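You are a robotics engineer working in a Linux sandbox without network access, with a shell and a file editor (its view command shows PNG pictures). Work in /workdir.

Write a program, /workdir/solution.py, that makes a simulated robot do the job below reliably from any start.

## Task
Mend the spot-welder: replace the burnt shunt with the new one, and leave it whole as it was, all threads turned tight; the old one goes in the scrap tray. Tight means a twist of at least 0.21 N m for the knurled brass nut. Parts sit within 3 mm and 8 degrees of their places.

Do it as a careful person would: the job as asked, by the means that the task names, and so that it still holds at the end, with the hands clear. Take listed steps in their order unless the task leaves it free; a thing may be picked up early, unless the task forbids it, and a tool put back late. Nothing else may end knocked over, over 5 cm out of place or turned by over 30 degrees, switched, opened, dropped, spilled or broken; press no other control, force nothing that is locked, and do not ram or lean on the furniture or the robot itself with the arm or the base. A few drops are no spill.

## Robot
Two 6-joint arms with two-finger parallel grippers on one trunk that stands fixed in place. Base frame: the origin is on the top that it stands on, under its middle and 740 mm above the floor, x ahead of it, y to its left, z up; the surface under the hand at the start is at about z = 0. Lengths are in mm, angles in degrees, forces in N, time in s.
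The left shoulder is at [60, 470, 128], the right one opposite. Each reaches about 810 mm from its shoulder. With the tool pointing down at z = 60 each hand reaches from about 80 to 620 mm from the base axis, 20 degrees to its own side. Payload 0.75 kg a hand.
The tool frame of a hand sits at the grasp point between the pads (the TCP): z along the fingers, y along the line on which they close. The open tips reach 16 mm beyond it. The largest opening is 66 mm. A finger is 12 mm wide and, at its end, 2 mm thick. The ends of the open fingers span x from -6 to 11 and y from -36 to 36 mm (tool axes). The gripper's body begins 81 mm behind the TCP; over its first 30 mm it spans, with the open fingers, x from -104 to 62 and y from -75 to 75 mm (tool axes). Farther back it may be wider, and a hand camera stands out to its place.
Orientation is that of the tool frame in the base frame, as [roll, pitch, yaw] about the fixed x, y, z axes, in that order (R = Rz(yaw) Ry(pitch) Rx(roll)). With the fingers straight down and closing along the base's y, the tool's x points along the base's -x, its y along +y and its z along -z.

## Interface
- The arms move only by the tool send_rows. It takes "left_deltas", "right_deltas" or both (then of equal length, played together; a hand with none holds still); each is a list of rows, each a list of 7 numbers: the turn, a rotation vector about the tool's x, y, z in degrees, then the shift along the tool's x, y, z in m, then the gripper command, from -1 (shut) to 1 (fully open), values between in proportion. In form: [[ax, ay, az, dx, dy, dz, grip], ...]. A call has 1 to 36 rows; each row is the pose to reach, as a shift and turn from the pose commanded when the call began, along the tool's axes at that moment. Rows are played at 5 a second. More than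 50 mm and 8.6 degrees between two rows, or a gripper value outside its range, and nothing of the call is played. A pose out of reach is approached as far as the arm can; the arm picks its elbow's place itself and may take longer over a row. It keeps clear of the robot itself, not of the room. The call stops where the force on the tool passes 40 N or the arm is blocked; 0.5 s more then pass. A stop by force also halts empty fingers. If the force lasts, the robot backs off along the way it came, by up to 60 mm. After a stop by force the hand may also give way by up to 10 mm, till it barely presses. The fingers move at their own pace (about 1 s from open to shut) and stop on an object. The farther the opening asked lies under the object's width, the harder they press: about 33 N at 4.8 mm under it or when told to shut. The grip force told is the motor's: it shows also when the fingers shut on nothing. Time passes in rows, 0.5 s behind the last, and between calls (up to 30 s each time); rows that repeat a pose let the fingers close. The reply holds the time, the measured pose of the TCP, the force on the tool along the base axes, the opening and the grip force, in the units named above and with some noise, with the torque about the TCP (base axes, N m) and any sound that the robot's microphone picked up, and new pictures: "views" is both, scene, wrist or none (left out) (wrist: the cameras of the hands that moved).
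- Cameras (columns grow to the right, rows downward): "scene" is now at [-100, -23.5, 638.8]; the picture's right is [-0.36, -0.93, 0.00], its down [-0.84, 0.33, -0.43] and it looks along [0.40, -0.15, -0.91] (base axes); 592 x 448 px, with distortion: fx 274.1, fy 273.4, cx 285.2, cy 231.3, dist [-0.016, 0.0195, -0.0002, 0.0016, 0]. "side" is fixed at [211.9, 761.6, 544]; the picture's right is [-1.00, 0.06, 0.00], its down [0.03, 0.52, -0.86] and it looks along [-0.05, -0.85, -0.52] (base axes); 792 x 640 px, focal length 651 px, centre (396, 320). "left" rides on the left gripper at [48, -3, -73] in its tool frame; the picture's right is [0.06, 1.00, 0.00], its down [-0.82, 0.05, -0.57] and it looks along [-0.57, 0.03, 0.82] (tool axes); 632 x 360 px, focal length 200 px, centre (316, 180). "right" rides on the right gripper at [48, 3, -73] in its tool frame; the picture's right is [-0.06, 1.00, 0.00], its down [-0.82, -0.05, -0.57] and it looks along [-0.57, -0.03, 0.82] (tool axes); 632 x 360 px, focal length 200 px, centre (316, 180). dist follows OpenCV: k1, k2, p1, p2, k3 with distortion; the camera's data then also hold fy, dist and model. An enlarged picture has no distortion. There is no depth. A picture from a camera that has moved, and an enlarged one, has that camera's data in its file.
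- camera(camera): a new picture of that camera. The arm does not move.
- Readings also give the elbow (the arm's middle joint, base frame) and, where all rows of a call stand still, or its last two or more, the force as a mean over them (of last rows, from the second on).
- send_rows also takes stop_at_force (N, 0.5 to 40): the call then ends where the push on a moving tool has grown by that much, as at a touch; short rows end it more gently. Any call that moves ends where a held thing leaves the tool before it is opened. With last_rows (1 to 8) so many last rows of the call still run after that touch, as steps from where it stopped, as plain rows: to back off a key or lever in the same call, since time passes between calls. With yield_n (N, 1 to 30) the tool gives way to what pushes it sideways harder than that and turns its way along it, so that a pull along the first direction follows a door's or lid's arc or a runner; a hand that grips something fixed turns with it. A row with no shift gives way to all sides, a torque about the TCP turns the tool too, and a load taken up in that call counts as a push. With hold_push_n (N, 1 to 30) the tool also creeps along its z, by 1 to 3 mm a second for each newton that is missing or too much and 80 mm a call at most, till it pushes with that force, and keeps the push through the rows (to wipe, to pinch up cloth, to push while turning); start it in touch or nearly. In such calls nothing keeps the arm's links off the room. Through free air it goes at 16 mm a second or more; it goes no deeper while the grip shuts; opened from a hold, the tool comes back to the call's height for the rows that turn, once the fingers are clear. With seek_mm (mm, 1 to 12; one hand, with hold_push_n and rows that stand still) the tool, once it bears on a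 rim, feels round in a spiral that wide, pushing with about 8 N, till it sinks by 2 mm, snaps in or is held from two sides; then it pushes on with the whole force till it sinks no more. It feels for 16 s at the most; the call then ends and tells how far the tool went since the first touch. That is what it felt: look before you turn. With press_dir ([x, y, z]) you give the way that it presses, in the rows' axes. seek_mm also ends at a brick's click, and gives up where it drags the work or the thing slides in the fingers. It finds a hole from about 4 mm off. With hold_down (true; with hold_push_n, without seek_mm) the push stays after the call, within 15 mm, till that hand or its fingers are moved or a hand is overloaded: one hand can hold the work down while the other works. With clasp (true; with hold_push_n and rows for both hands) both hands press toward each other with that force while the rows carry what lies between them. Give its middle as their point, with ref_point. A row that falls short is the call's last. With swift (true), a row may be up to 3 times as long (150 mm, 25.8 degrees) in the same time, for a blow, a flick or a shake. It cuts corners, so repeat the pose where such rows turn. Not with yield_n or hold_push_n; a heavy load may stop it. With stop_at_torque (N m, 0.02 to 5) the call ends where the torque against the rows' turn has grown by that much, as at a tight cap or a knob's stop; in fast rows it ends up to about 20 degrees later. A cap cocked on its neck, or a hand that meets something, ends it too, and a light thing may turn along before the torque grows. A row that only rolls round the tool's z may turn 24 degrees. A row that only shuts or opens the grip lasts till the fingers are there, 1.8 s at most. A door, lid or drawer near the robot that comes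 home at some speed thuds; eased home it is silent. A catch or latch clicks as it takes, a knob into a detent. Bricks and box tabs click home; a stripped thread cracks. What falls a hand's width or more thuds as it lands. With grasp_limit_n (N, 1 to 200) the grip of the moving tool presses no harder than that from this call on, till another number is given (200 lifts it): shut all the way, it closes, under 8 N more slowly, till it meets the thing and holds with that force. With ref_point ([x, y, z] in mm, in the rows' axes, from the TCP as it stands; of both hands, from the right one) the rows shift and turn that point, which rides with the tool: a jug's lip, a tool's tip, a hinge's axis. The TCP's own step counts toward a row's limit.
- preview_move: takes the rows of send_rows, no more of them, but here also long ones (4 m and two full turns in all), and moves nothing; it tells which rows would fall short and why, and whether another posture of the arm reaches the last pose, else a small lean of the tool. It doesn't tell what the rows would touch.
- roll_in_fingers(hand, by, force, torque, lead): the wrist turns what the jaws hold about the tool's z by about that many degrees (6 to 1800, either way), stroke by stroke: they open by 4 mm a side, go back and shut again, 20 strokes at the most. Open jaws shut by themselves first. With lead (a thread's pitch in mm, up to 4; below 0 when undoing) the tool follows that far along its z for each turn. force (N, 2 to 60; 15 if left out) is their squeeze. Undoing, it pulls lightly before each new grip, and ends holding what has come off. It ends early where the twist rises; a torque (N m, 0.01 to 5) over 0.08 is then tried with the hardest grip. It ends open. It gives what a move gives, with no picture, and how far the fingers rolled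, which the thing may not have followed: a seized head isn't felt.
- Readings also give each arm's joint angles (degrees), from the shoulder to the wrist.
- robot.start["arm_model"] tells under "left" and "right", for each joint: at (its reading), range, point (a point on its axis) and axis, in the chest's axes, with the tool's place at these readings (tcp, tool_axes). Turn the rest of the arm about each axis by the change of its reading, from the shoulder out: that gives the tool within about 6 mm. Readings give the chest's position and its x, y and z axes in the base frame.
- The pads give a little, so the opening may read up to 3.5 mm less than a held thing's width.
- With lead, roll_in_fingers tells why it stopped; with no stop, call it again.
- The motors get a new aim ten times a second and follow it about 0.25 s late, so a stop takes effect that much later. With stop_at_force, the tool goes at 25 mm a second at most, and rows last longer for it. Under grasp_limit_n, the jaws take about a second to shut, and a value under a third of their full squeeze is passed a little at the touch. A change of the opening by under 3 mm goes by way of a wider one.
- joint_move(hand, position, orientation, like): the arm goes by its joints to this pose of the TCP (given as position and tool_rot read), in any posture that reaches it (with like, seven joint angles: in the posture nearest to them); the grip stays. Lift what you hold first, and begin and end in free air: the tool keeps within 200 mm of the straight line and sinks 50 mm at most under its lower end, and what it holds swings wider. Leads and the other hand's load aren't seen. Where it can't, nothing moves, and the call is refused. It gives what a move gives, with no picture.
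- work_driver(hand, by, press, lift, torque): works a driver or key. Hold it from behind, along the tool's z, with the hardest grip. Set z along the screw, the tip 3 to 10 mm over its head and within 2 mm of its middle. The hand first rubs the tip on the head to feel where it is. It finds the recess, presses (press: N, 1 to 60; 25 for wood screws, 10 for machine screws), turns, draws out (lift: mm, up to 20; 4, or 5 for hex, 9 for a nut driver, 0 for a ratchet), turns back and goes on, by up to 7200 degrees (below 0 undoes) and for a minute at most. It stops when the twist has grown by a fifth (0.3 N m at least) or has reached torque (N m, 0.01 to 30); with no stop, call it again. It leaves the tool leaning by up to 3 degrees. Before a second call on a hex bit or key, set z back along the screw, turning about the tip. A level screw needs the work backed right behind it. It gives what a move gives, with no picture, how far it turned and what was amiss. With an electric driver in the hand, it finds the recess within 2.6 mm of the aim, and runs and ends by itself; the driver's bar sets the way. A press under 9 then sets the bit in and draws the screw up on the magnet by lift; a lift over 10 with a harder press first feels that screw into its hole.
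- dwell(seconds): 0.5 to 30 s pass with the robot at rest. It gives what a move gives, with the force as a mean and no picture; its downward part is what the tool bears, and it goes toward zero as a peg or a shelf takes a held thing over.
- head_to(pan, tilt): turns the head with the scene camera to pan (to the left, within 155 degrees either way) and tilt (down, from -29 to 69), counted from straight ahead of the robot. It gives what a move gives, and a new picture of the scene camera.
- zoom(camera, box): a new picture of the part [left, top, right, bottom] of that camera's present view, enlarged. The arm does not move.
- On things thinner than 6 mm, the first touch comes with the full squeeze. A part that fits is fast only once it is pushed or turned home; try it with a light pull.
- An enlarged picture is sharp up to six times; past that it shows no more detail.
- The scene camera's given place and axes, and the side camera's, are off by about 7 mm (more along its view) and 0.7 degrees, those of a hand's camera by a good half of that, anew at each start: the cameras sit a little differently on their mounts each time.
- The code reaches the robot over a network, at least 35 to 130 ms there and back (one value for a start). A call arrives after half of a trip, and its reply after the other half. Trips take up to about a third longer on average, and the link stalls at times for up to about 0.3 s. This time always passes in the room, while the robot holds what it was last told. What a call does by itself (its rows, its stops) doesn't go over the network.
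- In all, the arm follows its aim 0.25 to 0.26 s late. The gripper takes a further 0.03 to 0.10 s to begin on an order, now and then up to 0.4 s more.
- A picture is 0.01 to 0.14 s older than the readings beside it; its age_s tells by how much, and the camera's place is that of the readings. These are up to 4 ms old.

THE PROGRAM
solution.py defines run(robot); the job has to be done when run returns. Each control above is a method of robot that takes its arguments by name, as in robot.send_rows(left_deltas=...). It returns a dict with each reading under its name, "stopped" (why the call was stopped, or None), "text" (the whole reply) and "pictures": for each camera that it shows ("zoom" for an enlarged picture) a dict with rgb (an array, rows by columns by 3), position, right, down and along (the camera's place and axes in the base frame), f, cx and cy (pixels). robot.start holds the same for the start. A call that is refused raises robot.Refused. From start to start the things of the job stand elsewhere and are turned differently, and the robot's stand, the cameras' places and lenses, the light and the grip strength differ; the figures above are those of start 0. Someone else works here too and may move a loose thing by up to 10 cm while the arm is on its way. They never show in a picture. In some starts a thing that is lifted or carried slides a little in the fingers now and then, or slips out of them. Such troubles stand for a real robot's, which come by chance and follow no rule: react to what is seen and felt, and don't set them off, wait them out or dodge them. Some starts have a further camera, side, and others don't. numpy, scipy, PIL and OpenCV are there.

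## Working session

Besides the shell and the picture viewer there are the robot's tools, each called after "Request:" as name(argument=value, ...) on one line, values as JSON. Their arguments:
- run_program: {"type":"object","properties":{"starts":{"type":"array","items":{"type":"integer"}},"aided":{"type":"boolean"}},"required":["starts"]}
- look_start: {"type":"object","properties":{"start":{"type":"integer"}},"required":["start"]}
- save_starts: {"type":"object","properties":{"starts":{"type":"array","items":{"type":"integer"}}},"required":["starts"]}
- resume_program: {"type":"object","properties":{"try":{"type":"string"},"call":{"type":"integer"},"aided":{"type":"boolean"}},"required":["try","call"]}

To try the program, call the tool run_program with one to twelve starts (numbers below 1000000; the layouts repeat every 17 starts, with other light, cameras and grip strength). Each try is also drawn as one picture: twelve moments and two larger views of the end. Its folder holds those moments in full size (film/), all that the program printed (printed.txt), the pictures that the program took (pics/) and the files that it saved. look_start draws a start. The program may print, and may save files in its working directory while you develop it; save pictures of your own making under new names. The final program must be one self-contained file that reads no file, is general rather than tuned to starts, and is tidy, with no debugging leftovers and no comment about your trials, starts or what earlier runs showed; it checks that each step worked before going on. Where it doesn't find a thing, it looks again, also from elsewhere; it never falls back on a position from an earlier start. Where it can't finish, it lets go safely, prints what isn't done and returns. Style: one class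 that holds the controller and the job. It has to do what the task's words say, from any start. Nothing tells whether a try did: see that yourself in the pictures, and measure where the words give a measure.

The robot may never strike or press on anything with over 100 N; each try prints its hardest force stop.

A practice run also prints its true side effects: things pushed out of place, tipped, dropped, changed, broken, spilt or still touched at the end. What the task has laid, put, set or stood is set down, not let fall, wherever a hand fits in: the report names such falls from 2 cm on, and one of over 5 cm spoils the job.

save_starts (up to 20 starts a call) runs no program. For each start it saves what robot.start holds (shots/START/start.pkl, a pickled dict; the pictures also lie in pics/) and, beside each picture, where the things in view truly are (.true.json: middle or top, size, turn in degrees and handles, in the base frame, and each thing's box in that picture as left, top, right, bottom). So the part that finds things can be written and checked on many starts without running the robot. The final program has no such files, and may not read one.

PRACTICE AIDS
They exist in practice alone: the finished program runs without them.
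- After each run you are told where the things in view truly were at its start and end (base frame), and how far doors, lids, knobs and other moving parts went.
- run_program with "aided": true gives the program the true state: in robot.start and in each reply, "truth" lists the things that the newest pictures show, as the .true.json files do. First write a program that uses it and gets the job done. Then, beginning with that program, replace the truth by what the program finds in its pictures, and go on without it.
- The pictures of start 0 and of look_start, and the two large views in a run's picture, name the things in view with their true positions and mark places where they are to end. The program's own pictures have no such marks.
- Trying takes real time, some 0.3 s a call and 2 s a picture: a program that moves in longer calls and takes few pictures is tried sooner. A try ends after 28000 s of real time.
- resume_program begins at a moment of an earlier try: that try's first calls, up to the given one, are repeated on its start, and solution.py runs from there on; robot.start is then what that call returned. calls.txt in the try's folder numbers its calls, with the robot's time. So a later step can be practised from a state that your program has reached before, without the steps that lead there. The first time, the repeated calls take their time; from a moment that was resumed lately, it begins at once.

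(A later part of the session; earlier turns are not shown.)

```bash
cd /workdir && cat src/d_arm.py src/e_see.py
```

```text
class WelderRepair:
    """The controller of the two arms and the job that they do."""

    def __init__(self, robot):
        self.robot = robot
        self.state = dict(robot.start)
        self.left, self.right = self.make_arm("left", 1), self.make_arm("right", -1)
        self.welder = None
        self.scene_pose = None
        self.lenses = dict(robot.start["pictures"])
        self.nuts, self.collars = ([self.make_part(f"{arm.name} {name}", shape, arm) for arm in (self.left, self.right)]
                                   for name, shape in (("nut", NUT), ("collar", COLLAR)))
        self.burnt = self.make_part("burnt shunt", SHUNT, self.right)
        self.spare = self.make_part("new shunt", SHUNT, self.left)
        self.tray = self.make_part("scrap tray", TRAY, self.right)
        self.parts = self.nuts + self.collars + [self.burnt, self.spare]

    @staticmethod
    def make_part(name, shape, arm):
        return SimpleNamespace(name=name, shape=shape, arm=arm, pose=None, seat=None, in_hand=None, on_stud=False)

    def call(self, control, **arguments):
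        reply = getattr(self.robot, control)(**arguments)
        if control != "zoom":
            self.state.update(reply)
        return reply

    # ------------------------------------------------------------ the arms' model

    def make_arm(self, name, side):
        model, chest = self.state["arm_model"][name], np.array(self.state["chest position"])
        arm = SimpleNamespace(
            name=name, side=side, opening=66.0, load=None, resting=False, sightings=[], weights=None,
            zero=np.array(model["at"])[JOINTS], limits=np.array(model["range"])[JOINTS],
            points=np.array(model["point"])[JOINTS] + chest, axes=unit(np.array(model["axis"])[JOINTS]),
            home=frame(model["tcp"] + chest, Rotation.from_matrix(np.transpose(model["tool_axes"])).as_matrix()))
        arm.command, arm.slack = self.joints(arm), SLACK.copy()
        arm.doubt = np.array([np.diag([0.5, 0.2 * slack]) ** 2 for slack in SLACK])
        arm.mount = inv(self.reading(arm)) @ self.told_pose(self.state["pictures"][name])
        return arm

    def reading(self, arm):
        angles = self.state[arm.name + "_tool_rot"]
        return frame(self.state[arm.name + "_position"], Rotation.from_euler("xyz", angles, degrees=True).as_matrix())

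    def width(self, arm):
        return self.state[arm.name + "_gripper_width"]

    def joints(self, arm):
        """The joint angles, refined by the tool's pose, which is read more finely."""
        return self.inverse(arm, self.reading(arm), np.array(self.state[arm.name + "_joint angles"])[JOINTS])

    @staticmethod
    def forward(arm, joints):
        """The pose that is read at these joint angles, and its Jacobian."""
        pose, axes, points = np.eye(4), [], []
        for axis, point, angle in zip(arm.axes, arm.points, joints - arm.zero):
            axes.append(pose[:3, :3] @ axis)
            points.append(apply(pose, point))
            rotation = turn(axis * angle)
            pose = pose @ frame(point - rotation @ point, rotation)
        pose = pose @ arm.home
        return pose, np.c_[axes, np.radians(np.cross(axes, pose[:3, 3] - points))].T

    def inverse(self, arm, goal, joints):
        for _ in range(40):
            pose, jacobian = self.forward(arm, joints)
            step = np.linalg.solve(jacobian.T @ jacobian + 1e-3 * np.eye(6), jacobian.T @ offset(goal, pose))
            joints = joints + step * min(1.0, 20 / max(abs(step).max(), 1e-9))
            if abs(step).max() < 1e-3:
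                break
        return joints

    def posture(self, arm, joints):
        """A posture with the ways in which joint offsets, sag and the arm's footing can displace the tool."""
        pose, jacobian = self.forward(arm, joints)
        lever = pose[:3, 3] - arm.points[0]
        footing = np.eye(6)
        footing[3:, :3] = np.radians(np.cross(np.eye(3), lever)).T
        sag = jacobian * jacobian[5] * (0, 0.08, 0.1, 0.4, 0.4, 0)
        causes = np.c_[jacobian * (1.5, 1, 1, 2, 1.5, 2), footing * (0.5, 0.5, 0.5, 10, 10, 3), sag]
        heavy = arm.load if arm.load is not None and arm.load.shape is SHUNT else None
        return SimpleNamespace(joints=joints, pose=pose, causes=causes, heavy=heavy, age=len(arm.sightings))

    @staticmethod
    def kinship(a, b):
        """The covariance of the tool's displacements in two postures."""
        near = np.exp(-0.5 * norm((a.joints - b.joints) / (25, 25, 25, 25, 25, 80)) ** 2)
        shared = near + 0.003 * min(a.age, b.age) + 2.0 * (a.heavy is not None and a.heavy is b.heavy)
        return a.causes @ b.causes.T + shared * np.diag(np.square([0.25, 0.25, 0.15, 1.0, 1.0, 1.2]))

    def learn(self, arm, pose, spread):
        """Takes in a sighting of the tool's true pose (Gaussian process regression over the postures)."""
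        sighting = self.posture(arm, self.joints(arm))
        sighting.error = offset(pose, sighting.pose)
        sighting.row = [self.kinship(sighting, other) for other in arm.sightings + [sighting]]
        sighting.row[-1] += spread + np.diag(np.square([0.08] * 3 + [0.1] * 3))
        arm.sightings.append(sighting)
        count = len(arm.sightings)
        blocks = [[arm.sightings[i].row[j] if j <= i else arm.sightings[j].row[i].T for j in range(count)]
                  for i in range(count)]
        arm.weights = np.linalg.solve(np.block(blocks), np.concatenate([each.error for each in arm.sightings]))

    def displacement(self, arm, joints):
        if not arm.sightings:
            return np.zeros(6)
        here = self.posture(arm, joints)
        return np.hstack([self.kinship(here, other) for other in arm.sightings]) @ arm.weights

    def tool(self, arm):
        """Where the tool truly is."""
        return nudge(self.reading(arm), self.displacement(arm, self.joints(arm)))

    def solve(self, arm, goal):
        """The joint angles, elbow up, at which the tool truly is at the goal; None if there are none."""
        way = goal[:3, 3] - WRIST * goal[:3, 2] - arm.points[1]
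        if norm(way) > 598:
            return None
        waist = -arm.side * np.degrees(np.arctan2(way[1], way[0]))
        joints = np.array([waist, 10.0, 90.0, 0.0, 80.0, 0.0])
        pose, jacobian = self.forward(arm, joints)
        joints[5] = offset(goal, pose)[:3] @ jacobian[:3, 5]
        joints = self.inverse(arm, goal, joints)
        for _ in range(2):
            joints[5] = (joints[5] + 180) % 360 - 180
            aim = nudge(goal, -self.displacement(arm, joints))
            joints = self.inverse(arm, aim, joints)
        within = (joints > arm.limits[:, 0] + 2).all() and (joints < arm.limits[:, 1] - 2).all()
        return joints if within and norm(offset(aim, self.forward(arm, joints)[0])) < 0.1 else None

    def learn_slack(self, arm, sense, moved):
        """Updates each joint's command and slack from how far it trails (a Kalman filter for each)."""
        lag = arm.command - self.joints(arm)
        for joint in np.flatnonzero(sense):
            surprise = lag[joint] - sense[joint] * arm.slack[joint]
            if moved[joint] * sense[joint] < 0.1:
                if surprise * sense[joint] < 0.05:
                    continue
                surprise += 0.05 * sense[joint]
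            effect, doubt = np.array([1, sense[joint]]), arm.doubt[joint]
            gain = doubt @ effect / (effect @ doubt @ effect + JITTER[joint] ** 2)
            arm.command[joint] -= gain[0] * surprise
            arm.slack[joint] += gain[1] * surprise
            arm.doubt[joint] = doubt - np.outer(gain, effect @ doubt)
        arm.slack = np.clip(arm.slack, 0.4 * SLACK, 1.7 * SLACK)

    # ------------------------------------------------------------ moving

    def play(self, arm, commands, **options):
        """Sends joint commands as rows. Tells whether they were played to the end."""
        arm.resting = False
        grip = float(np.clip(arm.opening / 33 - 1, -1, 1))
        travel = min(norm((commands[-1] - arm.command) * (1, 1, 1, 1, 1, 0.03)), 40)
        arm.doubt[:, 0, 0] += 0.02 ** 2 + (0.008 * travel) ** 2
        arm.doubt[:, 1, 1] += (0.002 * travel * SLACK) ** 2
        for first in range(0, len(commands), 36):
            origin, batch = inv(self.forward(arm, arm.command)[0]), commands[first:first + 36]
            steps = [origin @ self.forward(arm, joints)[0] for joints in batch]
            rows = [[*rotvec(step).tolist(), *(step[:3, 3] / 1000).tolist(), grip] for step in steps]
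            stopped = self.call("send_rows", **{arm.name + "_deltas": rows}, **options)["stopped"]
            arm.command = self.joints(arm) if stopped else batch[-1].copy()
            arm.doubt[:, 0, 0] += 0.2 ** 2 * bool(stopped)
            if arm.load and ("left the tool" in str(stopped) or self.width(arm) < 4):
                part, part.pose, arm.load = arm.load, self.held(arm), None
                self.set_grip(arm, 10)
                raise RuntimeError(f"the {part.name} slipped from the fingers")
            if stopped:
                return False
        return True

    def reach(self, arm, goal):
        joints = self.solve(arm, goal)
        expect(joints is not None, f"the {arm.name} hand cannot reach its goal")
        return joints

    def miss(self, arm, goal):
        """What the tool lacks of the goal, reckoned at the underside of its load or at its fingertips."""
        point = frame(arm.load.in_hand[:3, 3] if arm.load else (0, 0, TIP))
        return offset(goal @ point, self.tool(arm) @ point)

    def spare_joints(self, arm, goal):
        """Joint angles for the goal that leave a joint at rest where moving it would do more harm than good."""
        before = self.joints(arm)
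        step, (pose, jacobian) = self.reach(arm, goal) - before, self.forward(arm, before)
        jacobian[3:] += np.radians(np.cross(jacobian[:3].T, 20 * pose[:3, 2])).T
        yaw = 0.25 if arm.load and arm.load.shape is SHUNT else 0.5
        harm = jacobian / np.array([0.25, 0.25, yaw, 0.3, 0.3, 0.8])[:, None]
        reversing = (arm.command - before) * np.sign(step) < 0.3 * arm.slack
        scatter = (norm(harm, axis=0) * JITTER * np.where(reversing, 1.4, 1.0)) ** 2
        choices = []
        for moving in np.array(list(itertools.product((False, True), repeat=6)))[1:]:
            trial = np.zeros(6)
            trial[moving] = np.linalg.lstsq(harm[:, moving], harm @ step, rcond=None)[0]
            choices.append((norm(harm @ (trial - step)) ** 2 + scatter[moving].sum(), before + trial))
        return min(choices, key=lambda choice: choice[0])[1]

    def glide(self, arm, goal, pace=10.0, touching=False):
        """Goes straight to the goal, each joint's command leading by what its friction holds back."""
        start, before = self.reading(arm), self.joints(arm)
        way = offset(self.forward(arm, self.spare_joints(arm, goal))[0], start)
        count = 2 + int(1.6 * max(norm(way[3:]) / pace, norm(way[:3]) / 5))
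        joints, placed, sense, commands = before, before, np.zeros(6), []
        resting = np.clip(arm.command - before, -0.4 * arm.slack, 0.4 * arm.slack)
        for share in np.sin(np.pi / 2 * np.arange(1, count + 1) / count):
            joints = self.inverse(arm, nudge(start, way * share), joints)
            moving = (abs(joints - placed) > 0.04) | ((joints - placed) * sense > 0)
            sense, placed = np.where(moving, np.sign(joints - placed), sense), np.where(moving, joints, placed)
            commands.append(placed + np.where(sense, sense * arm.slack, resting))
        if not touching:
            expect(self.play(arm, commands), f"the {arm.name} hand met something")
            self.learn_slack(arm, sense, self.joints(arm) - before)
        else:
            self.play(arm, commands)

    def settle(self, arm, goal, sideways=0.7, upright=1.2):
        """Glides to the goal and corrects till the tool is within the bounds."""
        for _ in range(9):
            miss = self.miss(arm, goal)
            if norm(miss[3:5]) < sideways and abs(miss[5]) < upright and norm(miss[:3]) < 1.3:
                return
            self.glide(arm, goal)
        expect(norm(self.miss(arm, goal)[3:]) < 8, f"the {arm.name} hand does not come to its goal")

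    def swing(self, arm, goal):
        """Travels through free air to a goal at about the same height, easing in and out."""
        before, after = self.joints(arm), self.reach(arm, goal)
        start, end = self.forward(arm, before)[0], self.forward(arm, after)[0]
        path = [self.forward(arm, before + share * (after - before))[0] for share in np.linspace(0, 1, 9)]
        steps = np.array([offset(b, a) for a, b in zip(path, path[1:])])
        count = 2 + int(8 * max(norm(steps[:, 3:], axis=1).max() / 20, norm(steps[:, :3], axis=1).max() / 4.8))
        commands = []
        for share in (1 - np.cos(np.pi * np.arange(1, count + 1) / count)) / 2:
            joints = before + share * (after - before)
            pose = self.forward(arm, joints)[0]
            pose[2, 3] = max(pose[2, 3], start[2, 3] + share * (end[2, 3] - start[2, 3]))
            commands.append(self.inverse(arm, pose, joints))
        expect(self.play(arm, commands), f"the {arm.name} arm was stopped on its way")

    def urge(self, arm, rise, roll=0.0, pace=20.0, **options):
        """Raises the command and rolls it clockwise about the tool's axis, whether the hand can follow or not."""
        start = arm.command
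        end = self.inverse(arm, raised(self.forward(arm, start)[0], rise), start)
        end[5] -= arm.side * roll
        count = int(np.ceil(max(abs(roll) / pace, abs(rise) / 4, 1)))
        return self.play(arm, [start + (end - start) * (k + 1) / count for k in range(count)], **options)

    def stir(self, arm, radius):
        """Swings the wrist's command round a spiral, so that a load that bears on a stud finds its way onto it."""
        swell = np.r_[np.linspace(0.2, 1, 32), np.linspace(0.75, 0, 4)] * np.degrees(radius / WRIST)
        circling = swell * np.exp(0.75j * np.arange(36))
        self.play(arm, [arm.command + (0, 0, 0, each.real, each.imag, 0) for each in circling])

    def relax(self, arm):
        """Takes back whatever the command presses with."""
        joints = self.joints(arm)
        self.play(arm, [joints + np.clip(arm.command - joints, -0.3 * arm.slack, 0.3 * arm.slack)])

    def set_grip(self, arm, opening):
        self.relax(arm)
        arm.opening = min(opening, 66.0)
        self.play(arm, [arm.command] * 3)

    # ------------------------------------------------------------ seeing

    @staticmethod
    def told_pose(data):
        axes = np.c_[data["right"], data["down"], data["along"]]
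        return frame(data["position"], Rotation.from_matrix(axes).as_matrix())

    def picture(self, arm=None, target=None, span=0.0):
        """A picture from a hand's camera or, with no arm, from the head's; enlarged to span mm round a target."""
        name = arm.name if arm else "scene"
        lens = self.lenses[name]
        pose = self.tool(arm) @ arm.mount if arm else self.scene_pose
        size = np.array(lens["rgb"].shape[1::-1], float)
        middle, half = size / 2, size / 2
        if target is not None:
            x, y, depth = apply(inv(pose), target)
            half = half * np.clip(span * lens["f"] / max(depth, 1.0) / size[1], 1 / 8, 1)
            middle = np.clip((lens["cx"], lens["cy"]) + lens["f"] * np.array([x, y]) / max(depth, 1.0), half, size - half)
        data = self.call("zoom", camera=name, box=np.r_[middle - half, middle + half].tolist())["pictures"]["zoom"]
        picture = SimpleNamespace(image=np.asarray(data["rgb"], np.float32), pose=pose, focal=data["f"],
                                  centre=np.array([data["cx"], data["cy"]]) - 0.5,
                                  clear=np.ones(data["rgb"].shape[:2], np.uint8))
        if arm:
            self.mask_fingers(arm, picture)
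        return picture

    def mask_fingers(self, arm, picture):
        lower = [(-3, -0.7, 17), (9, -0.7, 17), (-3, 3, 17), (9, 3, 17), (-17, 2.5, -22), (23, 2.5, -22),
                 (-11, 21, -22), (17, 21, -22)]
        upper = lower[4:] + [(x, y, z) for x in (-28, 34) for y in (4, 30) for z in (-42, -65)]
        for side, piece in itertools.product((-1, 1), (lower, upper)):
            points = (np.array(piece) + (0, self.width(arm) / 2, 0)) * (1, side, 1)
            pixels = project(picture, apply(inv(arm.mount), points))
            cv2.fillConvexPoly(picture.clear, cv2.convexHull(pixels.astype(np.int32)), 0)

    def calibrate_mount(self, arm):
        """Finds where the hand's camera sits from how it sees the fingers."""
        tool = self.tool(arm)
        picture = self.picture(arm, apply(tool, (0, 0, 8)), 62)
        picture.clear[:] = 1
        picture.pose = np.eye(4)

        def outline(eye):
            return fingers_outline(self.width(arm), eye)

        guess, _ = search(picture, [inv(arm.mount)], outline, grid((10, 1), (10, 1), (27, 3)), 5)
        guess, _ = search(picture, [guess], outline, grid((1.5, 0.3), (1.5, 0.3), (4, 1)), 2)
        found = fit([picture], guess, outline, [0.35] * 3 + [5] * 3, (5, 3, 2))
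        if found.share > 0.6:
            arm.mount = inv(found.pose)
        return found.share > 0.6

    def blockers(self, but=None):
        """Boxes round the parts whose places are known."""
        boxes = []
        for part in self.parts:
            if part is not but and part.pose is not None:
                pose = self.held(part.arm) if part.arm.load is part else part.pose
                if part.shape is SHUNT:
                    boxes += [(pose, (-16, -83, 0), (16, 83, 5.5)), (pose, (-16, -26, 0), (16, 26, 51))]
                else:
                    reach = part.shape.half[0]
                    boxes.append((pose, (-reach, -reach, 0.5), (reach, reach, part.shape.height - 0.5)))
        return boxes

    def sight(self, arm, *details):
        """Measures the tool's true pose from how its camera sees the welder. Tells whether that worked."""
        pictures = [self.picture(arm)] + [self.picture(arm, point, 110) for point in details]
        camera, blockers = pictures[0].pose, self.blockers()
        starts, doubt, reaches = [self.welder], [0.3] * 3 + [0.5] * 3, (7, 5, 3)
        if len(arm.sightings) < 2:
            swings = [nudge(camera, np.r_[0, 0, yaw, 0, 0, 0]) @ inv(camera) @ self.welder for yaw in range(-8, 9, 2)]
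            starts.append(search(pictures[0], swings, welder_outline, grid((44, 4), (44, 4), (10, 10)), 5)[0])
            doubt, reaches = [4] * 3 + [20] * 3, (20, 14, 10) + reaches
        found = max((fit(pictures[:1], start, welder_outline, doubt, reaches, blockers) for start in starts),
                    key=lambda each: each.count)
        found = fit(pictures, found.pose, welder_outline, [4] * 3 + [20] * 3, (4, 3, 3), blockers)
        if found.share < 0.55 or found.count < 60:
            return False
        tool = self.welder @ inv(found.pose) @ camera @ inv(arm.mount)
        carry = np.eye(6)
        carry[3:, :3] = np.radians(np.cross(np.eye(3), tool[:3, 3] - self.welder[:3, 3])).T
        self.learn(arm, tool, 2 * carry @ found.spread @ carry.T)
        return True

    def find_welder(self):
        """Finds the welder on the bench, and by it the true pose of the head's camera."""
        for pan, tilt_down in ((0, 62), (20, 55), (-20, 55)):
            self.lenses["scene"] = self.call("head_to", pan=pan, tilt=tilt_down)["pictures"]["scene"]
            self.scene_pose = self.told_pose(self.lenses["scene"])
            whole = self.picture()
            starts = [level(turn((0, 0, pan)) @ (260, 0, 0), pan + yaw) for yaw in range(-24, 25, 4)]
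            guess, _ = search(whole, starts, welder_outline, grid((170, 8), (220, 8), (0, 1)), 3)
            found = fit([whole], guess, welder_outline, [1, 1, 3, 15, 15, 12], (6, 4, 3))
            close = [self.picture(None, apply(found.pose, (40, y, 40)), 240) for y in (-125, 110)]
            found = fit(close, found.pose, welder_outline, [1, 1, 3, 15, 15, 12], (8, 5, 3, 3))
            if found.share > 0.5:
                self.welder = level((*found.pose[:2, 3], 0), heading(found.pose))
                self.scene_pose = self.welder @ inv(found.pose) @ self.scene_pose
                return
        raise RuntimeError("the welder is not to be seen")

    def obstacles(self, but=None):
        return self.blockers(but) + [(self.welder, np.add(low, 1), np.add(high, -1)) for low, high in SOLIDS]

    def look_at(self, arm, part, within, place=None, least=0.5):
        """Looks for a thing that lies flat within so many mm of a place, or of its last one. Tells whether it does."""
        shape, outline, blockers = part.shape, outline_of(part.shape), self.obstacles(but=part)
        place = part.pose if place is None else place
        middle = apply(place, (0, 0, shape.height / 2))
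        picture = self.picture(arm, middle, 2 * (within + shape.half[1] + 12))
        step = max(0.8, 3 * norm(middle - picture.pose[:3, 3]) / picture.focal)
        yaws = [0] if shape.round else grid((min(4 + within / 2, 12), 2.5))[:, 0]
        guess, _ = search(picture, [place @ level((0, 0, 0), yaw) for yaw in yaws], outline,
                          grid((within, step), (within, step), (0, 1)), 4, blockers)
        doubt = [0.5, 0.5, 0.01, 4, 4, 1] if shape.round else [0.5, 0.5, 3, 4, 4, 2]
        found = fit([picture], guess, outline, doubt if arm else [0.1, 0.1, *doubt[2:5], 0.1], (8, 5, 3, 3), blockers)
        if found.share < least or found.count < 80 * least:
            return False
        part.pose = level(found.pose[:3, 3], heading(found.pose))
        return True

    def look_on_stud(self, part):
        """Looks whether a part is on its stud or studs, and how high it sits."""
        arm, outline, blockers = part.arm, outline_of(part.shape), self.blockers(but=part)
        self.sight(arm, part.seat[:3, 3])
        picture = self.picture(arm, apply(part.seat, (0, 0, 12)), 2 * part.shape.half[1] + 30)
        guess, _ = search(picture, [part.seat], outline, grid((1, 0.5), (1, 0.5), (6, 0.5)) + (0, 0, 5), 3, blockers)
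        found = fit([picture], guess, outline, [0.3, 0.3, 0.3, 0.8, 0.8, 5], (6, 4, 3), blockers, prior=part.seat)
        part.on_stud = found.share > 0.42 and found.count > 40
        if part.on_stud:
            part.pose = found.pose
        return part.on_stud

    def spot(self, arm, part):
        """Looks for a thing all over the bench, with a hand's camera or the head's. Tells whether it was found."""
        covered = bench_map(self.picture(arm), self.welder, self.obstacles(but=part))
        others = [other.pose for other in self.parts if other is not part and other.pose is not None]
        places = (self.welder @ place for place in likely_places(covered, part.shape))
        return any(self.look_at(arm, part, 25, place) for place in places
                   if all(norm((place - other)[:3, 3]) > 25 for other in others))

    def check_hold(self, arm):
        """Measures how the load sits in the fingers."""
        part, tool = arm.load, self.tool(arm)
        part.pose = tool @ part.in_hand
        shape, outline = part.shape, outline_of(part.shape)
        picture = self.picture(arm, apply(part.pose, (0, 0, 8)), 110 if shape is SHUNT else 50)
        kept = fit([picture], part.pose, outline, [0.7] * 3 + [0.5] * 3, (12, 8, 5, 3))
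        pivots = [tool @ frame((0, 0, 10), turn((0, angle, 0))) @ frame((0, 0, -10)) @ part.in_hand
                  for angle in range(-20, 21, 5)]
        guess, _ = search(picture, pivots, outline, grid((8, 0.5), (1, 0.5), (8, 1)) @ tool[:3, :3].T, 4)
        slid = fit([picture], guess, outline, [3] * 3 + [3] * 3, (8, 5, 3, 3), prior=part.pose)
        found = slid if slid.share > kept.share + 0.1 else kept
        if found.share > 0.4:
            part.pose, part.in_hand = found.pose, inv(tool) @ found.pose
```

```bash
cd /workdir && cat src/f_hand.py
```

```text
    # ------------------------------------------------------------ handling

    def travel(self, arm, goal):
        """Rises clear of the welder and goes to a pose above the goal."""
        if self.tool(arm)[2, 3] < CRUISE - 8:
            self.glide(arm, aloft(self.tool(arm)))
        self.swing(arm, aloft(goal))

    def rest(self, arm):
        """Takes the arm out of the other's way and out of the head's view."""
        if not arm.resting:
            self.travel(arm, downward((280, 500 * arm.side, 240)))
            arm.resting = True

    def make_way_for(self, arm):
        self.rest(self.right if arm is self.left else self.left)

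    def held(self, arm):
        """Where the load is."""
        return self.tool(arm) @ arm.load.in_hand

    @staticmethod
    def holding(arm, pose):
        """Where the tool has to be for its load to have this pose."""
        in_hand = arm.load.in_hand
        if arm.load.shape.round and tilt(in_hand) > 176:
            in_hand = downward(in_hand[:3, 3])
        return pose @ inv(in_hand)

    def within_reach(self, arm, goal):
        """Whether the hand can work at a pose and come there from above, with some roll to spare."""
        postures = [self.solve(arm, pose) for pose in (goal, raised(aloft(goal), 20))]
        return all(joints is not None and abs(joints[5]) < 168 for joints in postures)

    def close_on(self, part, width):
        """Shuts the fingers on a part and makes sure that they hold something that wide."""
        arm = part.arm
        self.set_grip(arm, 0)
        if not -5 < self.width(arm) - width < 2.5:
            self.set_grip(arm, width + 12)
            raise RuntimeError(f"the fingers missed the {part.name}")
        arm.load, part.in_hand = part, inv(self.tool(arm)) @ part.pose

    def let_go(self, arm):
        arm.load.pose, arm.load = self.held(arm), None
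        self.set_grip(arm, self.width(arm) + 12)

    def slide(self, arm, place, height, step):
        """Moves the load straight up or down to a height above a place, step by step, till something holds it back.

        Gives the height that it has come to.
        """
        now, stalls = self.held(arm)[2, 3] - place[2, 3], 0
        sense, weight = np.sign(height - now), 2.5 * (arm.load.shape is SHUNT)
        for _ in range(40):
            resistance = -sense * (self.state[arm.name + "_ft_force"][2] + weight)
            if (height - now) * sense < 1.5 or stalls > 4 or resistance > (24, 12, 8)[min(stalls, 2)]:
                break
            aim = raised(place, now + sense * (step + 1.5 * stalls))
            self.glide(arm, self.holding(arm, aim), pace=2.5, touching=True)
            before, now = now, self.held(arm)[2, 3] - place[2, 3]
            stalls = stalls + 1 if (now - before) * sense < 1.0 else 0
        return now

    def lower(self, arm, place):
        """Lowers the load till it bears on something. Tells whether it then is at the place's height."""
        if self.held(arm)[2, 3] > place[2, 3] + 10:
            self.slide(arm, place, 7, 6)
        return self.slide(arm, place, -10, 3) < 5

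    def set_down(self, arm, place):
        """Puts the load down on a place below it and lets go."""
        self.glide(arm, self.holding(arm, raised(place, 40)))
        self.sight(arm)
        self.check_hold(arm)
        self.settle(arm, self.holding(arm, raised(place, 11)), 2.0, 3.0)
        expect(self.lower(arm, place), f"something is in the way of the {arm.load.name}")
        self.check_hold(arm)
        self.let_go(arm)

    def slip_on(self, part):
        """Puts the part in the hand over the end of its stud or studs."""
        arm, rim = part.arm, raised(part.seat, STUD_TOP - part.shape.seat)
        self.travel(arm, self.holding(arm, raised(rim, 20)))
        self.sight(arm, part.seat[:3, 3])
        for shift in ((0, 0), (0, 0), (1.5, 0), (-1.5, 0), (0, 1.5), (0, -1.5), (3, 0), (-3, 0)):
            self.check_hold(arm)
            self.settle(arm, self.holding(arm, raised(rim, 9)), 1.2, 2.0)
            self.sight(arm, part.seat[:3, 3])
            self.check_hold(arm)
            aim = frame((*shift, 0)) @ rim
            self.settle(arm, self.holding(arm, raised(aim, 3.5)), 0.55, 1.5)
            if self.slide(arm, aim, -5.5, 4.5) > -3:
                self.stir(arm, 4.0)
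                self.slide(arm, aim, -5.5, 4.5)
            part.on_stud = self.held(arm)[2, 3] < STUD_TOP - 3
            if part.on_stud:
                return
        raise RuntimeError(f"the {part.name} does not go onto its stud")

    def free_place(self, arm):
        """The bare spot on the bench, in front of the welder, that is handiest for an arm."""
        for _ in range(2):
            bare = (bench_map(self.picture(), self.welder, self.obstacles()) < 0) & ~ON_PLATE
            room = CELL * cv2.distanceTransform(cv2.medianBlur(bare.astype(np.uint8), 3), cv2.DIST_L2, 5)
            from_mast = norm(apply(self.welder, CELLS)[..., :2], axis=-1)
            cost = norm(CELLS - (-90, 150 * arm.side, 0), axis=-1) + 8 * np.maximum(60 - room, 0)
            usable = (room > 40) & (from_mast > 165) & (CELLS[..., 0] < -80) & (CELLS[..., 1] * arm.side > 30)
            for x, y, _ in CELLS[usable][np.argsort(cost[usable])][:2000:20]:
                place = self.welder @ level((x, y, 0))
                if self.within_reach(arm, place @ downward((0, 0, NUT.grip))):
                    return place
            self.rest(arm)
        raise RuntimeError("there is no room on the bench")

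    def find(self, part):
        """Looks for a thing that may have left its place: on its stud, from the head and then from above."""
        arm = part.arm
        if part.seat is not None and part.pose is not None and norm((part.pose - part.seat)[:2, 3]) < 15:
            self.travel(arm, part.seat @ self.grasp_for(part, part.seat).pose)
            self.set_grip(arm, 66)
            if self.look_on_stud(part):
                return
        self.rest(arm)
        if part.pose is not None and part.pose[2, 3] < 12 and self.look_at(None, part, 20):
            return
        part.pose = None
        if self.spot(None, part):
            return
        for x, y, yaw in ((-60, 230, 0), (60, 330, -60), (20, 120, -20), (-110, 120, -60)):
            view = self.welder @ downward((x, y * arm.side, 200), yaw * arm.side, 15)
            if self.solve(arm, view) is not None:
                self.travel(arm, view)
                self.sight(arm)
                if self.spot(arm, part):
                    return
        raise RuntimeError(f"the {part.name} is not to be seen")

    def grasp_for(self, part, place):
        """How to grip a part that lies at a place: the tool's pose in the part's frame, and the width between the pads.

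        Each part is the same when turned round, so the grasp also tells which way it is taken to lie.
        """
        arm, shape = part.arm, part.shape
        if shape.round:
            holds = [(downward((0, 0, shape.grip)), 2 * shape.half[0])]
            yaws = [heading(self.welder) - heading(place) + yaw for yaw in (0, 30, -30, 60, -60, 90, -90)]
        elif part is self.burnt:
            holds = [(downward((0, 0, shape.height - 5), 90 * arm.side * way, 20 * way) @ frame((0, 0, -8)),
                      2 * shape.half[0]) for way in (1, -1)]
            yaws = [0, 180]
        else:
            holds = [(downward((0, 0, shape.grip), 0, lean), 2 * shape.arch) for lean in (0, -8, -16, -24)]
            toward_welder = apply(inv(place), self.welder[:3, 3])[0] > 0
            yaws = [0, 180] if toward_welder else [180, 0]
        for (pose, width), yaw in itertools.product(holds, yaws):
            turned = place @ level((0, 0, 0), yaw)
            if self.within_reach(arm, part.seat @ pose) and self.within_reach(arm, turned @ pose):
                return SimpleNamespace(pose=pose, width=width, place=turned)
        raise RuntimeError(f"the {part.name} is out of reach")

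    def pick_up(self, part):
        """Takes a part from the bench."""
        arm, grasp = part.arm, self.grasp_for(part, part.pose)
        part.pose = grasp.place
        self.travel(arm, part.pose @ grasp.pose)
        self.set_grip(arm, grasp.width + 15)
        self.glide(arm, raised(part.pose @ grasp.pose, 65))
        self.sight(arm)
        expect(self.look_at(arm, part, 20), f"the {part.name} is not where it was")
        self.settle(arm, raised(part.pose @ grasp.pose, 45), 2.5, 5)
        self.settle(arm, raised(part.pose @ grasp.pose, 18), 1.5, 3)
        expect(self.look_at(arm, part, 4, least=0.3), f"the {part.name} is not where it was")
        self.settle(arm, part.pose @ grasp.pose, 0.9)
        self.close_on(part, grasp.width)
        self.glide(arm, raised(self.tool(arm), 15), pace=4)

    def lift_off(self, part):
        """Draws a collar or a shunt off its stud or studs."""
        arm, grasp = part.arm, self.grasp_for(part, part.seat)
        self.travel(arm, part.seat @ grasp.pose)
        self.set_grip(arm, grasp.width + 13)
        self.sight(arm)
        self.settle(arm, raised(part.seat @ grasp.pose, 16), 1.5, 3)
        self.sight(arm)
        self.settle(arm, part.seat @ grasp.pose, 0.9)
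        part.pose = part.seat
        self.close_on(part, grasp.width)
        expect(self.draw_off(part, part.seat), f"the {part.name} sticks on its stud")

    def draw_off(self, part, seat):
        """Pulls lightly on the part in the hand. Tells whether it came clear of its stud."""
        stud = STUD_TOP - seat[2, 3]
        part.on_stud = self.slide(part.arm, seat, stud + 7, 6) < stud + 3
        return not part.on_stud

    # ------------------------------------------------------------ threads

    @staticmethod
    def stroke_left(arm, sense):
        """How far the hand can still roll clockwise (sense 1) or the other way (sense -1, then below 0)."""
        return arm.side * arm.command[5] + sense * STROKE / 2

    def twist(self, arm):
        return self.state[arm.name + "_torque"][2]

    def regrip(self, nut, height, sense):
        """Winds the open hand back for a full stroke in that sense, and grips the nut at that height."""
        arm = nut.arm
        if arm.load:
            self.let_go(arm)
        self.urge(arm, 0, self.stroke_left(arm, -sense))
        nut.pose = level((*nut.seat[:2, 3], height), heading(self.tool(arm)) + 180)
        self.settle(arm, nut.pose @ downward((0, 0, NUT.grip)), 1.1, 1.5)
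        self.close_on(nut, 2 * NUT.half[0])

    def nut_height(self, nut):
        """Brings the open hand over a nut and measures how high it sits on its stud."""
        arm, above = nut.arm, nut.seat @ downward((0, 0, 48))
        if arm.load:
            self.let_go(arm)
        self.travel(arm, above)
        self.set_grip(arm, 2 * NUT.half[0] + 12)
        self.sight(arm)
        self.settle(arm, above, 1.5, 3)
        expect(self.look_on_stud(nut), f"the {nut.name} is not on its stud")
        return nut.pose[2, 3]

    def unscrew(self, nut):
        """Turns a nut till it comes off its stud."""
        arm, height = nut.arm, self.nut_height(nut)
        for stroke in range(12):
            self.regrip(nut, height, -1)
            if stroke or height < THREAD_END - LEAD:
                self.urge(arm, 4, -STROKE)
                height = min(height + LEAD, THREAD_END)
            if height > THREAD_END - LEAD and self.draw_off(nut, level(nut.seat[:3, 3], heading(self.held(arm)))):
                return
        raise RuntimeError(f"the {nut.name} does not come off")

    def screw_down(self, nut):
        """Turns a nut that sits on its stud till the twist rises. Gives what the wrist reads while it turns freely."""
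        arm, height, running = nut.arm, self.nut_height(nut), []
        for _ in range(10):
            self.regrip(nut, height, 1)
            height = max(height - LEAD, NUT.seat)
            if not self.urge(arm, -3, STROKE, 18 if height > NUT.seat + 1.5 else 4.5, stop_at_torque=0.25):
                return max(np.median(running), 0.05) if running else 0.12
            running.append(self.twist(arm))
        raise RuntimeError(f"the {nut.name} does not run down its thread")

    def tighten(self, nut):
        """Screws a nut home and tightens it little by little. Gives the twist that it took."""
        friction, twists, best = self.screw_down(nut), [], 0.0
        while best < 1.6 * TIGHT and len(twists) < 30:
            self.urge(nut.arm, 0, 1.5)
            twists.append(self.twist(nut.arm) - friction)
            best = max(best, sum(twists[-3:]) / 3)
        return best
```

```bash
cd /workdir && cat src/g_job.py src/z_run.py; cat tmp/sw.py; cat dev/mk.sh dev/job.py dev/harness.py
```

```text
    # ------------------------------------------------------------ the job

    def survey(self):
        """Finds the things of the job and calibrates each arm against the welder."""
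        self.rest(self.left)
        self.rest(self.right)
        self.find_welder()
        for part in self.parts:
            part.seat = self.welder @ frame((0, STUD_Y * part.arm.side * part.shape.round, part.shape.seat))
            if part is not self.spare:
                part.pose, part.on_stud = part.seat, True
        for arm, loose in ((self.right, self.tray), (self.left, self.spare)):
            self.make_way_for(arm)
            seen = self.spot(None, loose)
            self.calibrate(arm)
            if not seen:
                self.find(loose)

    def calibrate(self, arm):
        mounted = False
        views = ((-70, 200, 200, 0), (-30, 120, 200, 0), (-50, 160, 190, -20), (0, 65, 170, -35))
        for x, y, z, yaw in 3 * views:
            view = self.welder @ downward((x, y * arm.side, z), yaw * arm.side)
            if self.solve(arm, view) is not None:
                self.swing(arm, view)
                mounted = mounted or self.calibrate_mount(arm)
                if mounted and self.sight(arm) and len(arm.sightings) == len(views):
                    return
        raise RuntimeError(f"the {arm.name} hand's camera does not make out the welder")

    def take(self, part):
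        """Gets a part into the hand, from wherever it is."""
        if not part.arm.load:
            if not part.on_stud:
                self.pick_up(part)
            elif part.shape is NUT:
                self.unscrew(part)
            else:
                self.lift_off(part)
        self.check_hold(part.arm)

    def lay_aside(self, part):
        self.take(part)
        place = self.free_place(part.arm)
        self.travel(part.arm, self.holding(part.arm, place))
        self.set_down(part.arm, place)

    def scrap(self, part):
        arm, tray = part.arm, self.tray
        if not self.look_at(None, tray, 20):
            self.find(tray)
        self.take(part)
        tray.pose = level(tray.pose[:3, 3], heading(tray.pose) % 180)
        if not self.within_reach(arm, self.holding(arm, tray.pose)):
            tray.pose = tray.pose @ level((0, 0, 0), 180)
        self.travel(arm, self.holding(arm, raised(tray.pose, STUD_TOP + 15)))
        expect(self.look_at(arm, tray, 20) or self.look_at(None, tray, 20), "the scrap tray is not where it was")
        self.set_down(arm, level((*tray.pose[:2, 3], TRAY.floor), heading(tray.pose)))
        self.rest(arm)
        expect(self.look_at(None, tray, 20) and self.look_at(None, part, 20), f"the {part.name} is not where it was put")
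        ends = apply(inv(tray.pose) @ part.pose, corners((*np.negative(SHUNT.half), 0), (*SHUNT.half, 0)))
        expect((abs(ends[:, :2]) < TRAY.half).all(), f"the {part.name} is not inside the tray")

    def put_on(self, part):
        arm = part.arm
        self.take(part)
        self.slip_on(part)
        if not self.lower(arm, part.seat):
            self.stir(arm, 3.0)
            expect(self.lower(arm, part.seat), f"the {part.name} sticks on its stud")
        self.let_go(arm)
        self.glide(arm, raised(self.tool(arm), 35))
        expect(self.look_on_stud(part) and part.pose[2, 3] < part.shape.seat + 5, f"the {part.name} is not seated")

    def screw_on(self, nut):
        if not nut.on_stud:
            self.take(nut)
            self.slip_on(nut)
            self.urge(nut.arm, -2, self.stroke_left(nut.arm, 1))
        nut.twist = self.tighten(nut)
        if self.nut_height(nut) > NUT.seat + 3.5:
            self.unscrew(nut)
            raise RuntimeError(f"the {nut.name} binds before it is down")
        expect(nut.twist > 1.2 * TIGHT, f"the {nut.name} does not get tight")

    def see_through(self, action, part):
        """Does a step. Where it goes wrong, finds the part anew and starts over, unless the same keeps happening."""
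        troubles = []
        while True:
            try:
                self.make_way_for(part.arm)
                if part.arm.load and part.on_stud:
                    self.let_go(part.arm)
                if troubles and not part.arm.load:
                    self.find(part)
                return action(part)
            except RuntimeError as trouble:
                troubles.append(str(trouble))
                if troubles.count(troubles[-1]) > 2:
                    raise
                print(f"Starting the step over, as {trouble}.")

    def withdraw(self):
        """Puts down what a hand still holds and takes both hands clear."""
        for arm in (self.left, self.right):
            with contextlib.suppress(RuntimeError, self.robot.Refused):
                if arm.load and arm.load.on_stud:
                    self.lower(arm, level(arm.load.seat[:3, 3], heading(self.held(arm))))
                    self.let_go(arm)
                elif arm.load:
                    self.lay_aside(arm.load)
            with contextlib.suppress(RuntimeError, self.robot.Refused):
                self.rest(arm)

    def mend(self):
        steps = [(self.lay_aside, part) for part in self.nuts + self.collars[::-1]]
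        steps += [(self.scrap, self.burnt), (self.put_on, self.spare)]
        steps += [(self.put_on, collar) for collar in self.collars] + [(self.screw_on, nut) for nut in self.nuts[::-1]]
        try:
            self.survey()
            while steps:
                self.see_through(*steps[0])
                del steps[0]
            print("The welder is mended;", ", ".join(f"the {nut.name} took {nut.twist:.2f} N m" for nut in self.nuts))
        except (RuntimeError, self.robot.Refused) as trouble:
            undone = ", ".join(f"{action.__name__.replace('_', ' ')} the {part.name}" for action, part in steps)
            print(f"Giving up, as {trouble}. Not done: {undone}.")
        self.withdraw()


def run(robot):
    WelderRepair(robot).mend()
def sweep(picture, shape, middle, within):
    """Tries a part in every attitude all over the picture, within so many mm of a middle. Gives the poses, best first."""
    local = apply(inv(picture.pose), middle)
    grain, spin_step = (0.8, 12) if shape.round else (1.6, 4)
    scale = local[2] / picture.focal / grain
    image = cv2.GaussianBlur(cv2.resize(picture.image, None, fx=scale, fy=scale, interpolation=cv2.INTER_AREA), (0, 0), 0.6)
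    across, down = np.gradient(tones(image)[..., :3], axis=(1, 0))
    edges = np.array([norm(np.cos(angle) * across + np.sin(angle) * down, axis=-1) for angle in np.arange(8) * np.pi / 8])
    edges = (edges / edges.max(0).clip(1e-6)) ** 4 * np.tanh(edges / EDGE)
    reach, rim = int(within / grain), int((within + 2 * shape.half[1]) / grain)
    edges = np.pad(edges, ((0, 0), (rim, rim), (rim, rim))).astype(np.float32) - BASE
    windows = np.lib.stride_tricks.sliding_window_view(edges, (2 * reach + 1,) * 2, (1, 2))
    found = []
    for polar in range(4, 180, 8):
        for azimuth in np.arange(0, 180, 180 if shape.round else 9 / np.sin(np.radians(polar))):
            side = turn((0, 0, azimuth)) @ turn((0, polar, 0))[:, 2]
            facing = frame(axes=Rotation.align_vectors(-local, side)[0].as_matrix()) @ frame((0, 0, -shape.height / 2))
            rows = outline_of(shape)(side * norm(local) + (0, 0, shape.height / 2))[::1 if shape.round else 2]
            for spin in range(0, 360, spin_step):
                pose = frame(local, turn(unit(local) * spin)) @ facing
                normals = rows[:, 3:6] @ pose[:3, :3].T
                kinds = np.round(np.arctan2(normals[:, 1], normals[:, 0]) * 8 / np.pi).astype(int) % 8
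                pixels = (project(picture, apply(pose, rows[:, :3])) + 0.5) * scale + rim - reach
                x, y = np.clip(pixels, 0, np.array(windows.shape[2:0:-1]) - 1).astype(int).T
                _, apart = np.unique(x // 2 * 1000 + y // 2, return_index=True)
                scores = windows[kinds[apart], y[apart], x[apart]].sum(0) / np.sqrt(len(apart))
                shift = np.unravel_index(scores.argmax(), scores.shape)[::-1]
                found.append((scores.max(), picture.pose @ frame((*np.subtract(shift, reach) * grain, 0)) @ pose))
    return sorted(found, key=lambda each: -each[0])
EDGE, BASE = 0.06, 0.25
def recognise(picture, shape, middle, within, blockers, K=12):
    starts = []
    for score, pose in sweep(picture, shape, middle, within):
        if all(norm(apply(pose, (0, 0, shape.height)) - apply(other, (0, 0, shape.height))) + norm(pose[:3, 3] - other[:3, 3]) > 0.25 * shape.height for other in starts):
            starts.append(pose)
        if len(starts) == K: break
    fits = [fit([picture], start, outline_of(shape), [8] * 3 + [15] * 3, (8, 6, 4, 3), blockers) for start in starts]
    return fits

def merit(picture, found):
    rays = found.points - picture.pose[:3, 3]
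    seen = unit(rays) * norm(found.pose[:3, 3] - picture.pose[:3, 3])
    crowding = np.exp(-(norm(seen - seen[:, None], axis=-1) / RAD) ** 2).sum(1)
    return np.sqrt(found.share) * (1.77 * RAD / crowding).sum()
RAD = 1.5
#!/bin/bash
cd /workdir; cat src/[a-y]_*.py > solution.py
if [ -n "$1" ]; then cat dev/harness.py dev/$1.py >> solution.py; else cat src/z_*.py >> solution.py; fi
python3 -m py_compile solution.py
def run(robot):
    d = Dev(robot); d.truth = robot.start.get('truth'); d.tell()
    d.mend()
    d.snap('end', d.spare.seat[:3, 3], 150)


# ======================= dev harness
import pickle, time, builtins
np.set_printoptions(precision=2, suppress=True, linewidth=220)
_LOG = open('out.txt', 'w')
_CTX = SimpleNamespace(n=0, k=0, fits=[], save=True)
def say(*a):
    builtins.print(' '.join(' '.join(str(x).split()) for x in (f'[{_CTX.n}]',) + a), file=_LOG, flush=True)
def print(*a):
    builtins.print(f'[{_CTX.n}]', *a); say('PRINT !!!', *a)
_fit = fit
def fit(pictures, pose, outline, doubt, reaches, blockers=(), prior=None):
    import sys
    r = _fit(pictures, pose, outline, doubt, reaches, blockers, prior)
    f = sys._getframe(1); who = f.f_code.co_name
    if who.startswith('<'): who = f.f_back.f_code.co_name
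    _CTX.k += 1
    say('   fit', _CTX.k, who, 'share %.2f' % r.share, r.count, 'moved', offset(r.pose, pose if prior is None else prior), 'sd', np.sqrt(np.diag(r.spread)))
    for i, p in enumerate(pictures):
        im = np.ascontiguousarray(p.image[..., ::-1].astype(np.uint8))
        rows = seen_edges(p, r.pose, outline, blockers); Q = apply(inv(p.pose) @ r.pose, rows[:, :3])
        for a in project(p, Q[in_view(p, Q)]): cv2.circle(im, tuple((a * 16).astype(int)), 14, (0, 255, 0), -1, cv2.LINE_AA, 4)
        cv2.imwrite('fit%03d_%d_n%d_%s.jpg' % (_CTX.k, i, _CTX.n, who), im)
    return r
class Dev(WelderRepair):
    truth = None
    def call(self, control, **k):
        r = super().call(control, **k); _CTX.n += 1
        if r.get('truth'): self.truth = r['truth']; self.tell()
        if control not in ('zoom', 'head_to', 'camera'):
            h = k.get('hand') or ('left' if 'left_deltas' in k else 'right'); s = self.state
            import sys
            f = sys._getframe(1); names = []
            while f and len(names) < 3: names += [f.f_code.co_name] * (f.f_code.co_name != 'w'); f = f.f_back
            T = self.tool(getattr(self, h)); T = T if self.welder is None else inv(self.welder) @ T
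            known = ('time_s', 'left_', 'right_', 'chest', 'head pan', 'stops so far', 'left joints', 'right joints')
            extra = [l for l in r['text'].split('\n') if not l.startswith(known)]
            say(h[0].upper(), '<'.join(n for n in names if n != 'play'), {a: b for a, b in k.items() if 'deltas' not in a and a != 'hand'} or '', 't', s['time_s'], T[:3, 3].round(1), 'z', np.degrees(T[:2, 2]).round(1), 'F', s[h + '_ft_force'], 'Tz', s[h + '_torque'][2], 'w', s[h + '_gripper_width'], s[h + '_finger_force'], 'q6', s[h + '_joint angles'][6], r['stopped'] or '', *extra)
        return r
    def picture(self, arm=None, target=None, span=0.0):
        p = super().picture(arm, target, span)
        d = dict(vars(p)); d['image'] = cv2.imencode('.png', p.image.astype(np.uint8))[1]; d['clear'] = np.packbits(p.clear)
        d.update(n=_CTX.n, arm=arm.name if arm else None, welder=self.welder, mount=arm.mount if arm else None, width=self.width(arm) if arm else None, truth=self.truth, target=target, blockers=self.blockers(),
                 parts=[(q.name, None if q.pose is None else (self.held(q.arm) if q.arm.load is q else q.pose), q.arm.load is q) for q in self.parts])
        with open('pics.pkl', 'ab') as f: pickle.dump(d, f)
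        return p
    def snap(self, name, target, span, arm=None, side=True):
        p = self.picture(arm, target, span); ims = [p.image[..., ::-1].astype(np.uint8)]
        if side and 'side' in self.lenses:
            l = self.lenses['side']; x, y, d = apply(inv(self.told_pose(l)), target); u = np.array([l['cx'], l['cy']]) + l['f'] * np.array([x, y]) / d
            hh = np.array([1.24, 1]) * span * l['f'] / d / 2
            try: ims.append(self.call('zoom', camera='side', box=np.r_[u - hh, u + hh].tolist())['pictures']['zoom']['rgb'][..., ::-1])
            except self.robot.Refused: pass
        cv2.imwrite('snap%03d_%s.jpg' % (_CTX.n, name), np.hstack([cv2.resize(i, (i.shape[1] * 360 // i.shape[0], 360), interpolation=cv2.INTER_AREA) for i in ims]))
        self.tell()
    def tell(self):
        for o in self.truth or []:
            if 'centre' in o and any(w in o['name'] for w in ('nut', 'collar', 'shunt', 'tray')):
                key = (o['name'], *o['centre'], o['yaw'] // 3, o['tilt'])
                if key not in _CTX.fits: _CTX.fits.append(key); say('      truth', o['name'], o['centre'], 'yaw', o['yaw'], 'tilt', o['tilt'], o['foot_top_z'])
def _trace(name):
    def w(self, *a, **k):
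        lab = ' '.join(getattr(x, 'name', None) or getattr(x, '__name__', '') for x in a if isinstance(x, SimpleNamespace) or callable(x))
        if name in ('see_through', 'find'): say('>>>', name, lab)
        if name == 'find': self.snap('find', apply(self.welder, (0, 60 * a[0].arm.side, 0)), 450)
        r = getattr(WelderRepair, name)(self, *a, **k)
        part = next((x for x in a if isinstance(x, SimpleNamespace) and hasattr(x, 'shape')), None)
        extra = []
        if name == 'check_hold' and a[0].load: extra = [a[0].load.in_hand[:3, 3], rotvec(a[0].load.in_hand @ downward((0, 0, 0)))]
        elif part is not None and part.pose is not None: extra = [(inv(self.welder) @ part.pose)[:3, 3], '%.1f' % heading(part.pose)]
        if name == 'free_place': extra = [(inv(self.welder) @ r)[:3, 3]]
        bad = isinstance(r, (bool, np.bool_)) and not r
        if bad or name not in ('sight', 'settle', 'regrip', 'close_on', 'calibrate_mount'): say('!!!' if bad else '===', name, lab, '' if name == 'free_place' else r, *extra)
        return r
    w.__name__ = name
    setattr(Dev, name, w)
for _n in 'see_through find spot look_at look_on_stud check_hold slip_on set_down lower pick_up lift_off unscrew tighten screw_down scrap put_on free_place sight settle regrip close_on calibrate_mount'.split(): _trace(_n)
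class Skip(Exception): pass
class Dropper(Dev):
    """Loosens the grip on purpose, to practise the recovery."""
    fuse = None
    def call(self, control, **k):
        if control == 'send_rows' and self.fuse is not None:
            h = 'left' if 'left_deltas' in k else 'right'; arm = getattr(self, h); rows = k[h + '_deltas']
            if arm.load and not arm.load.on_stud and self.held(arm)[2, 3] > 12 and arm.opening == 0:
                at = np.cumsum(norm(np.diff(np.vstack([np.zeros(3), np.array(rows)[:, 3:6] * 1000]), axis=0), axis=1))
                if at[-1] > self.fuse:
                    i = int(np.argmax(at > self.fuse)); self.fuse = None
                    while len(rows) < min(i + 7, 36): rows.append(list(rows[-1]))
                    for r in rows[i:i + 3]: r[6] = (self.width(arm) + 5) / 33 - 1
                    say('!!! DROP', arm.load.name, 'row', i, 'of', len(rows))
                else: self.fuse -= at[-1]
        return super().call(control, **k)
```

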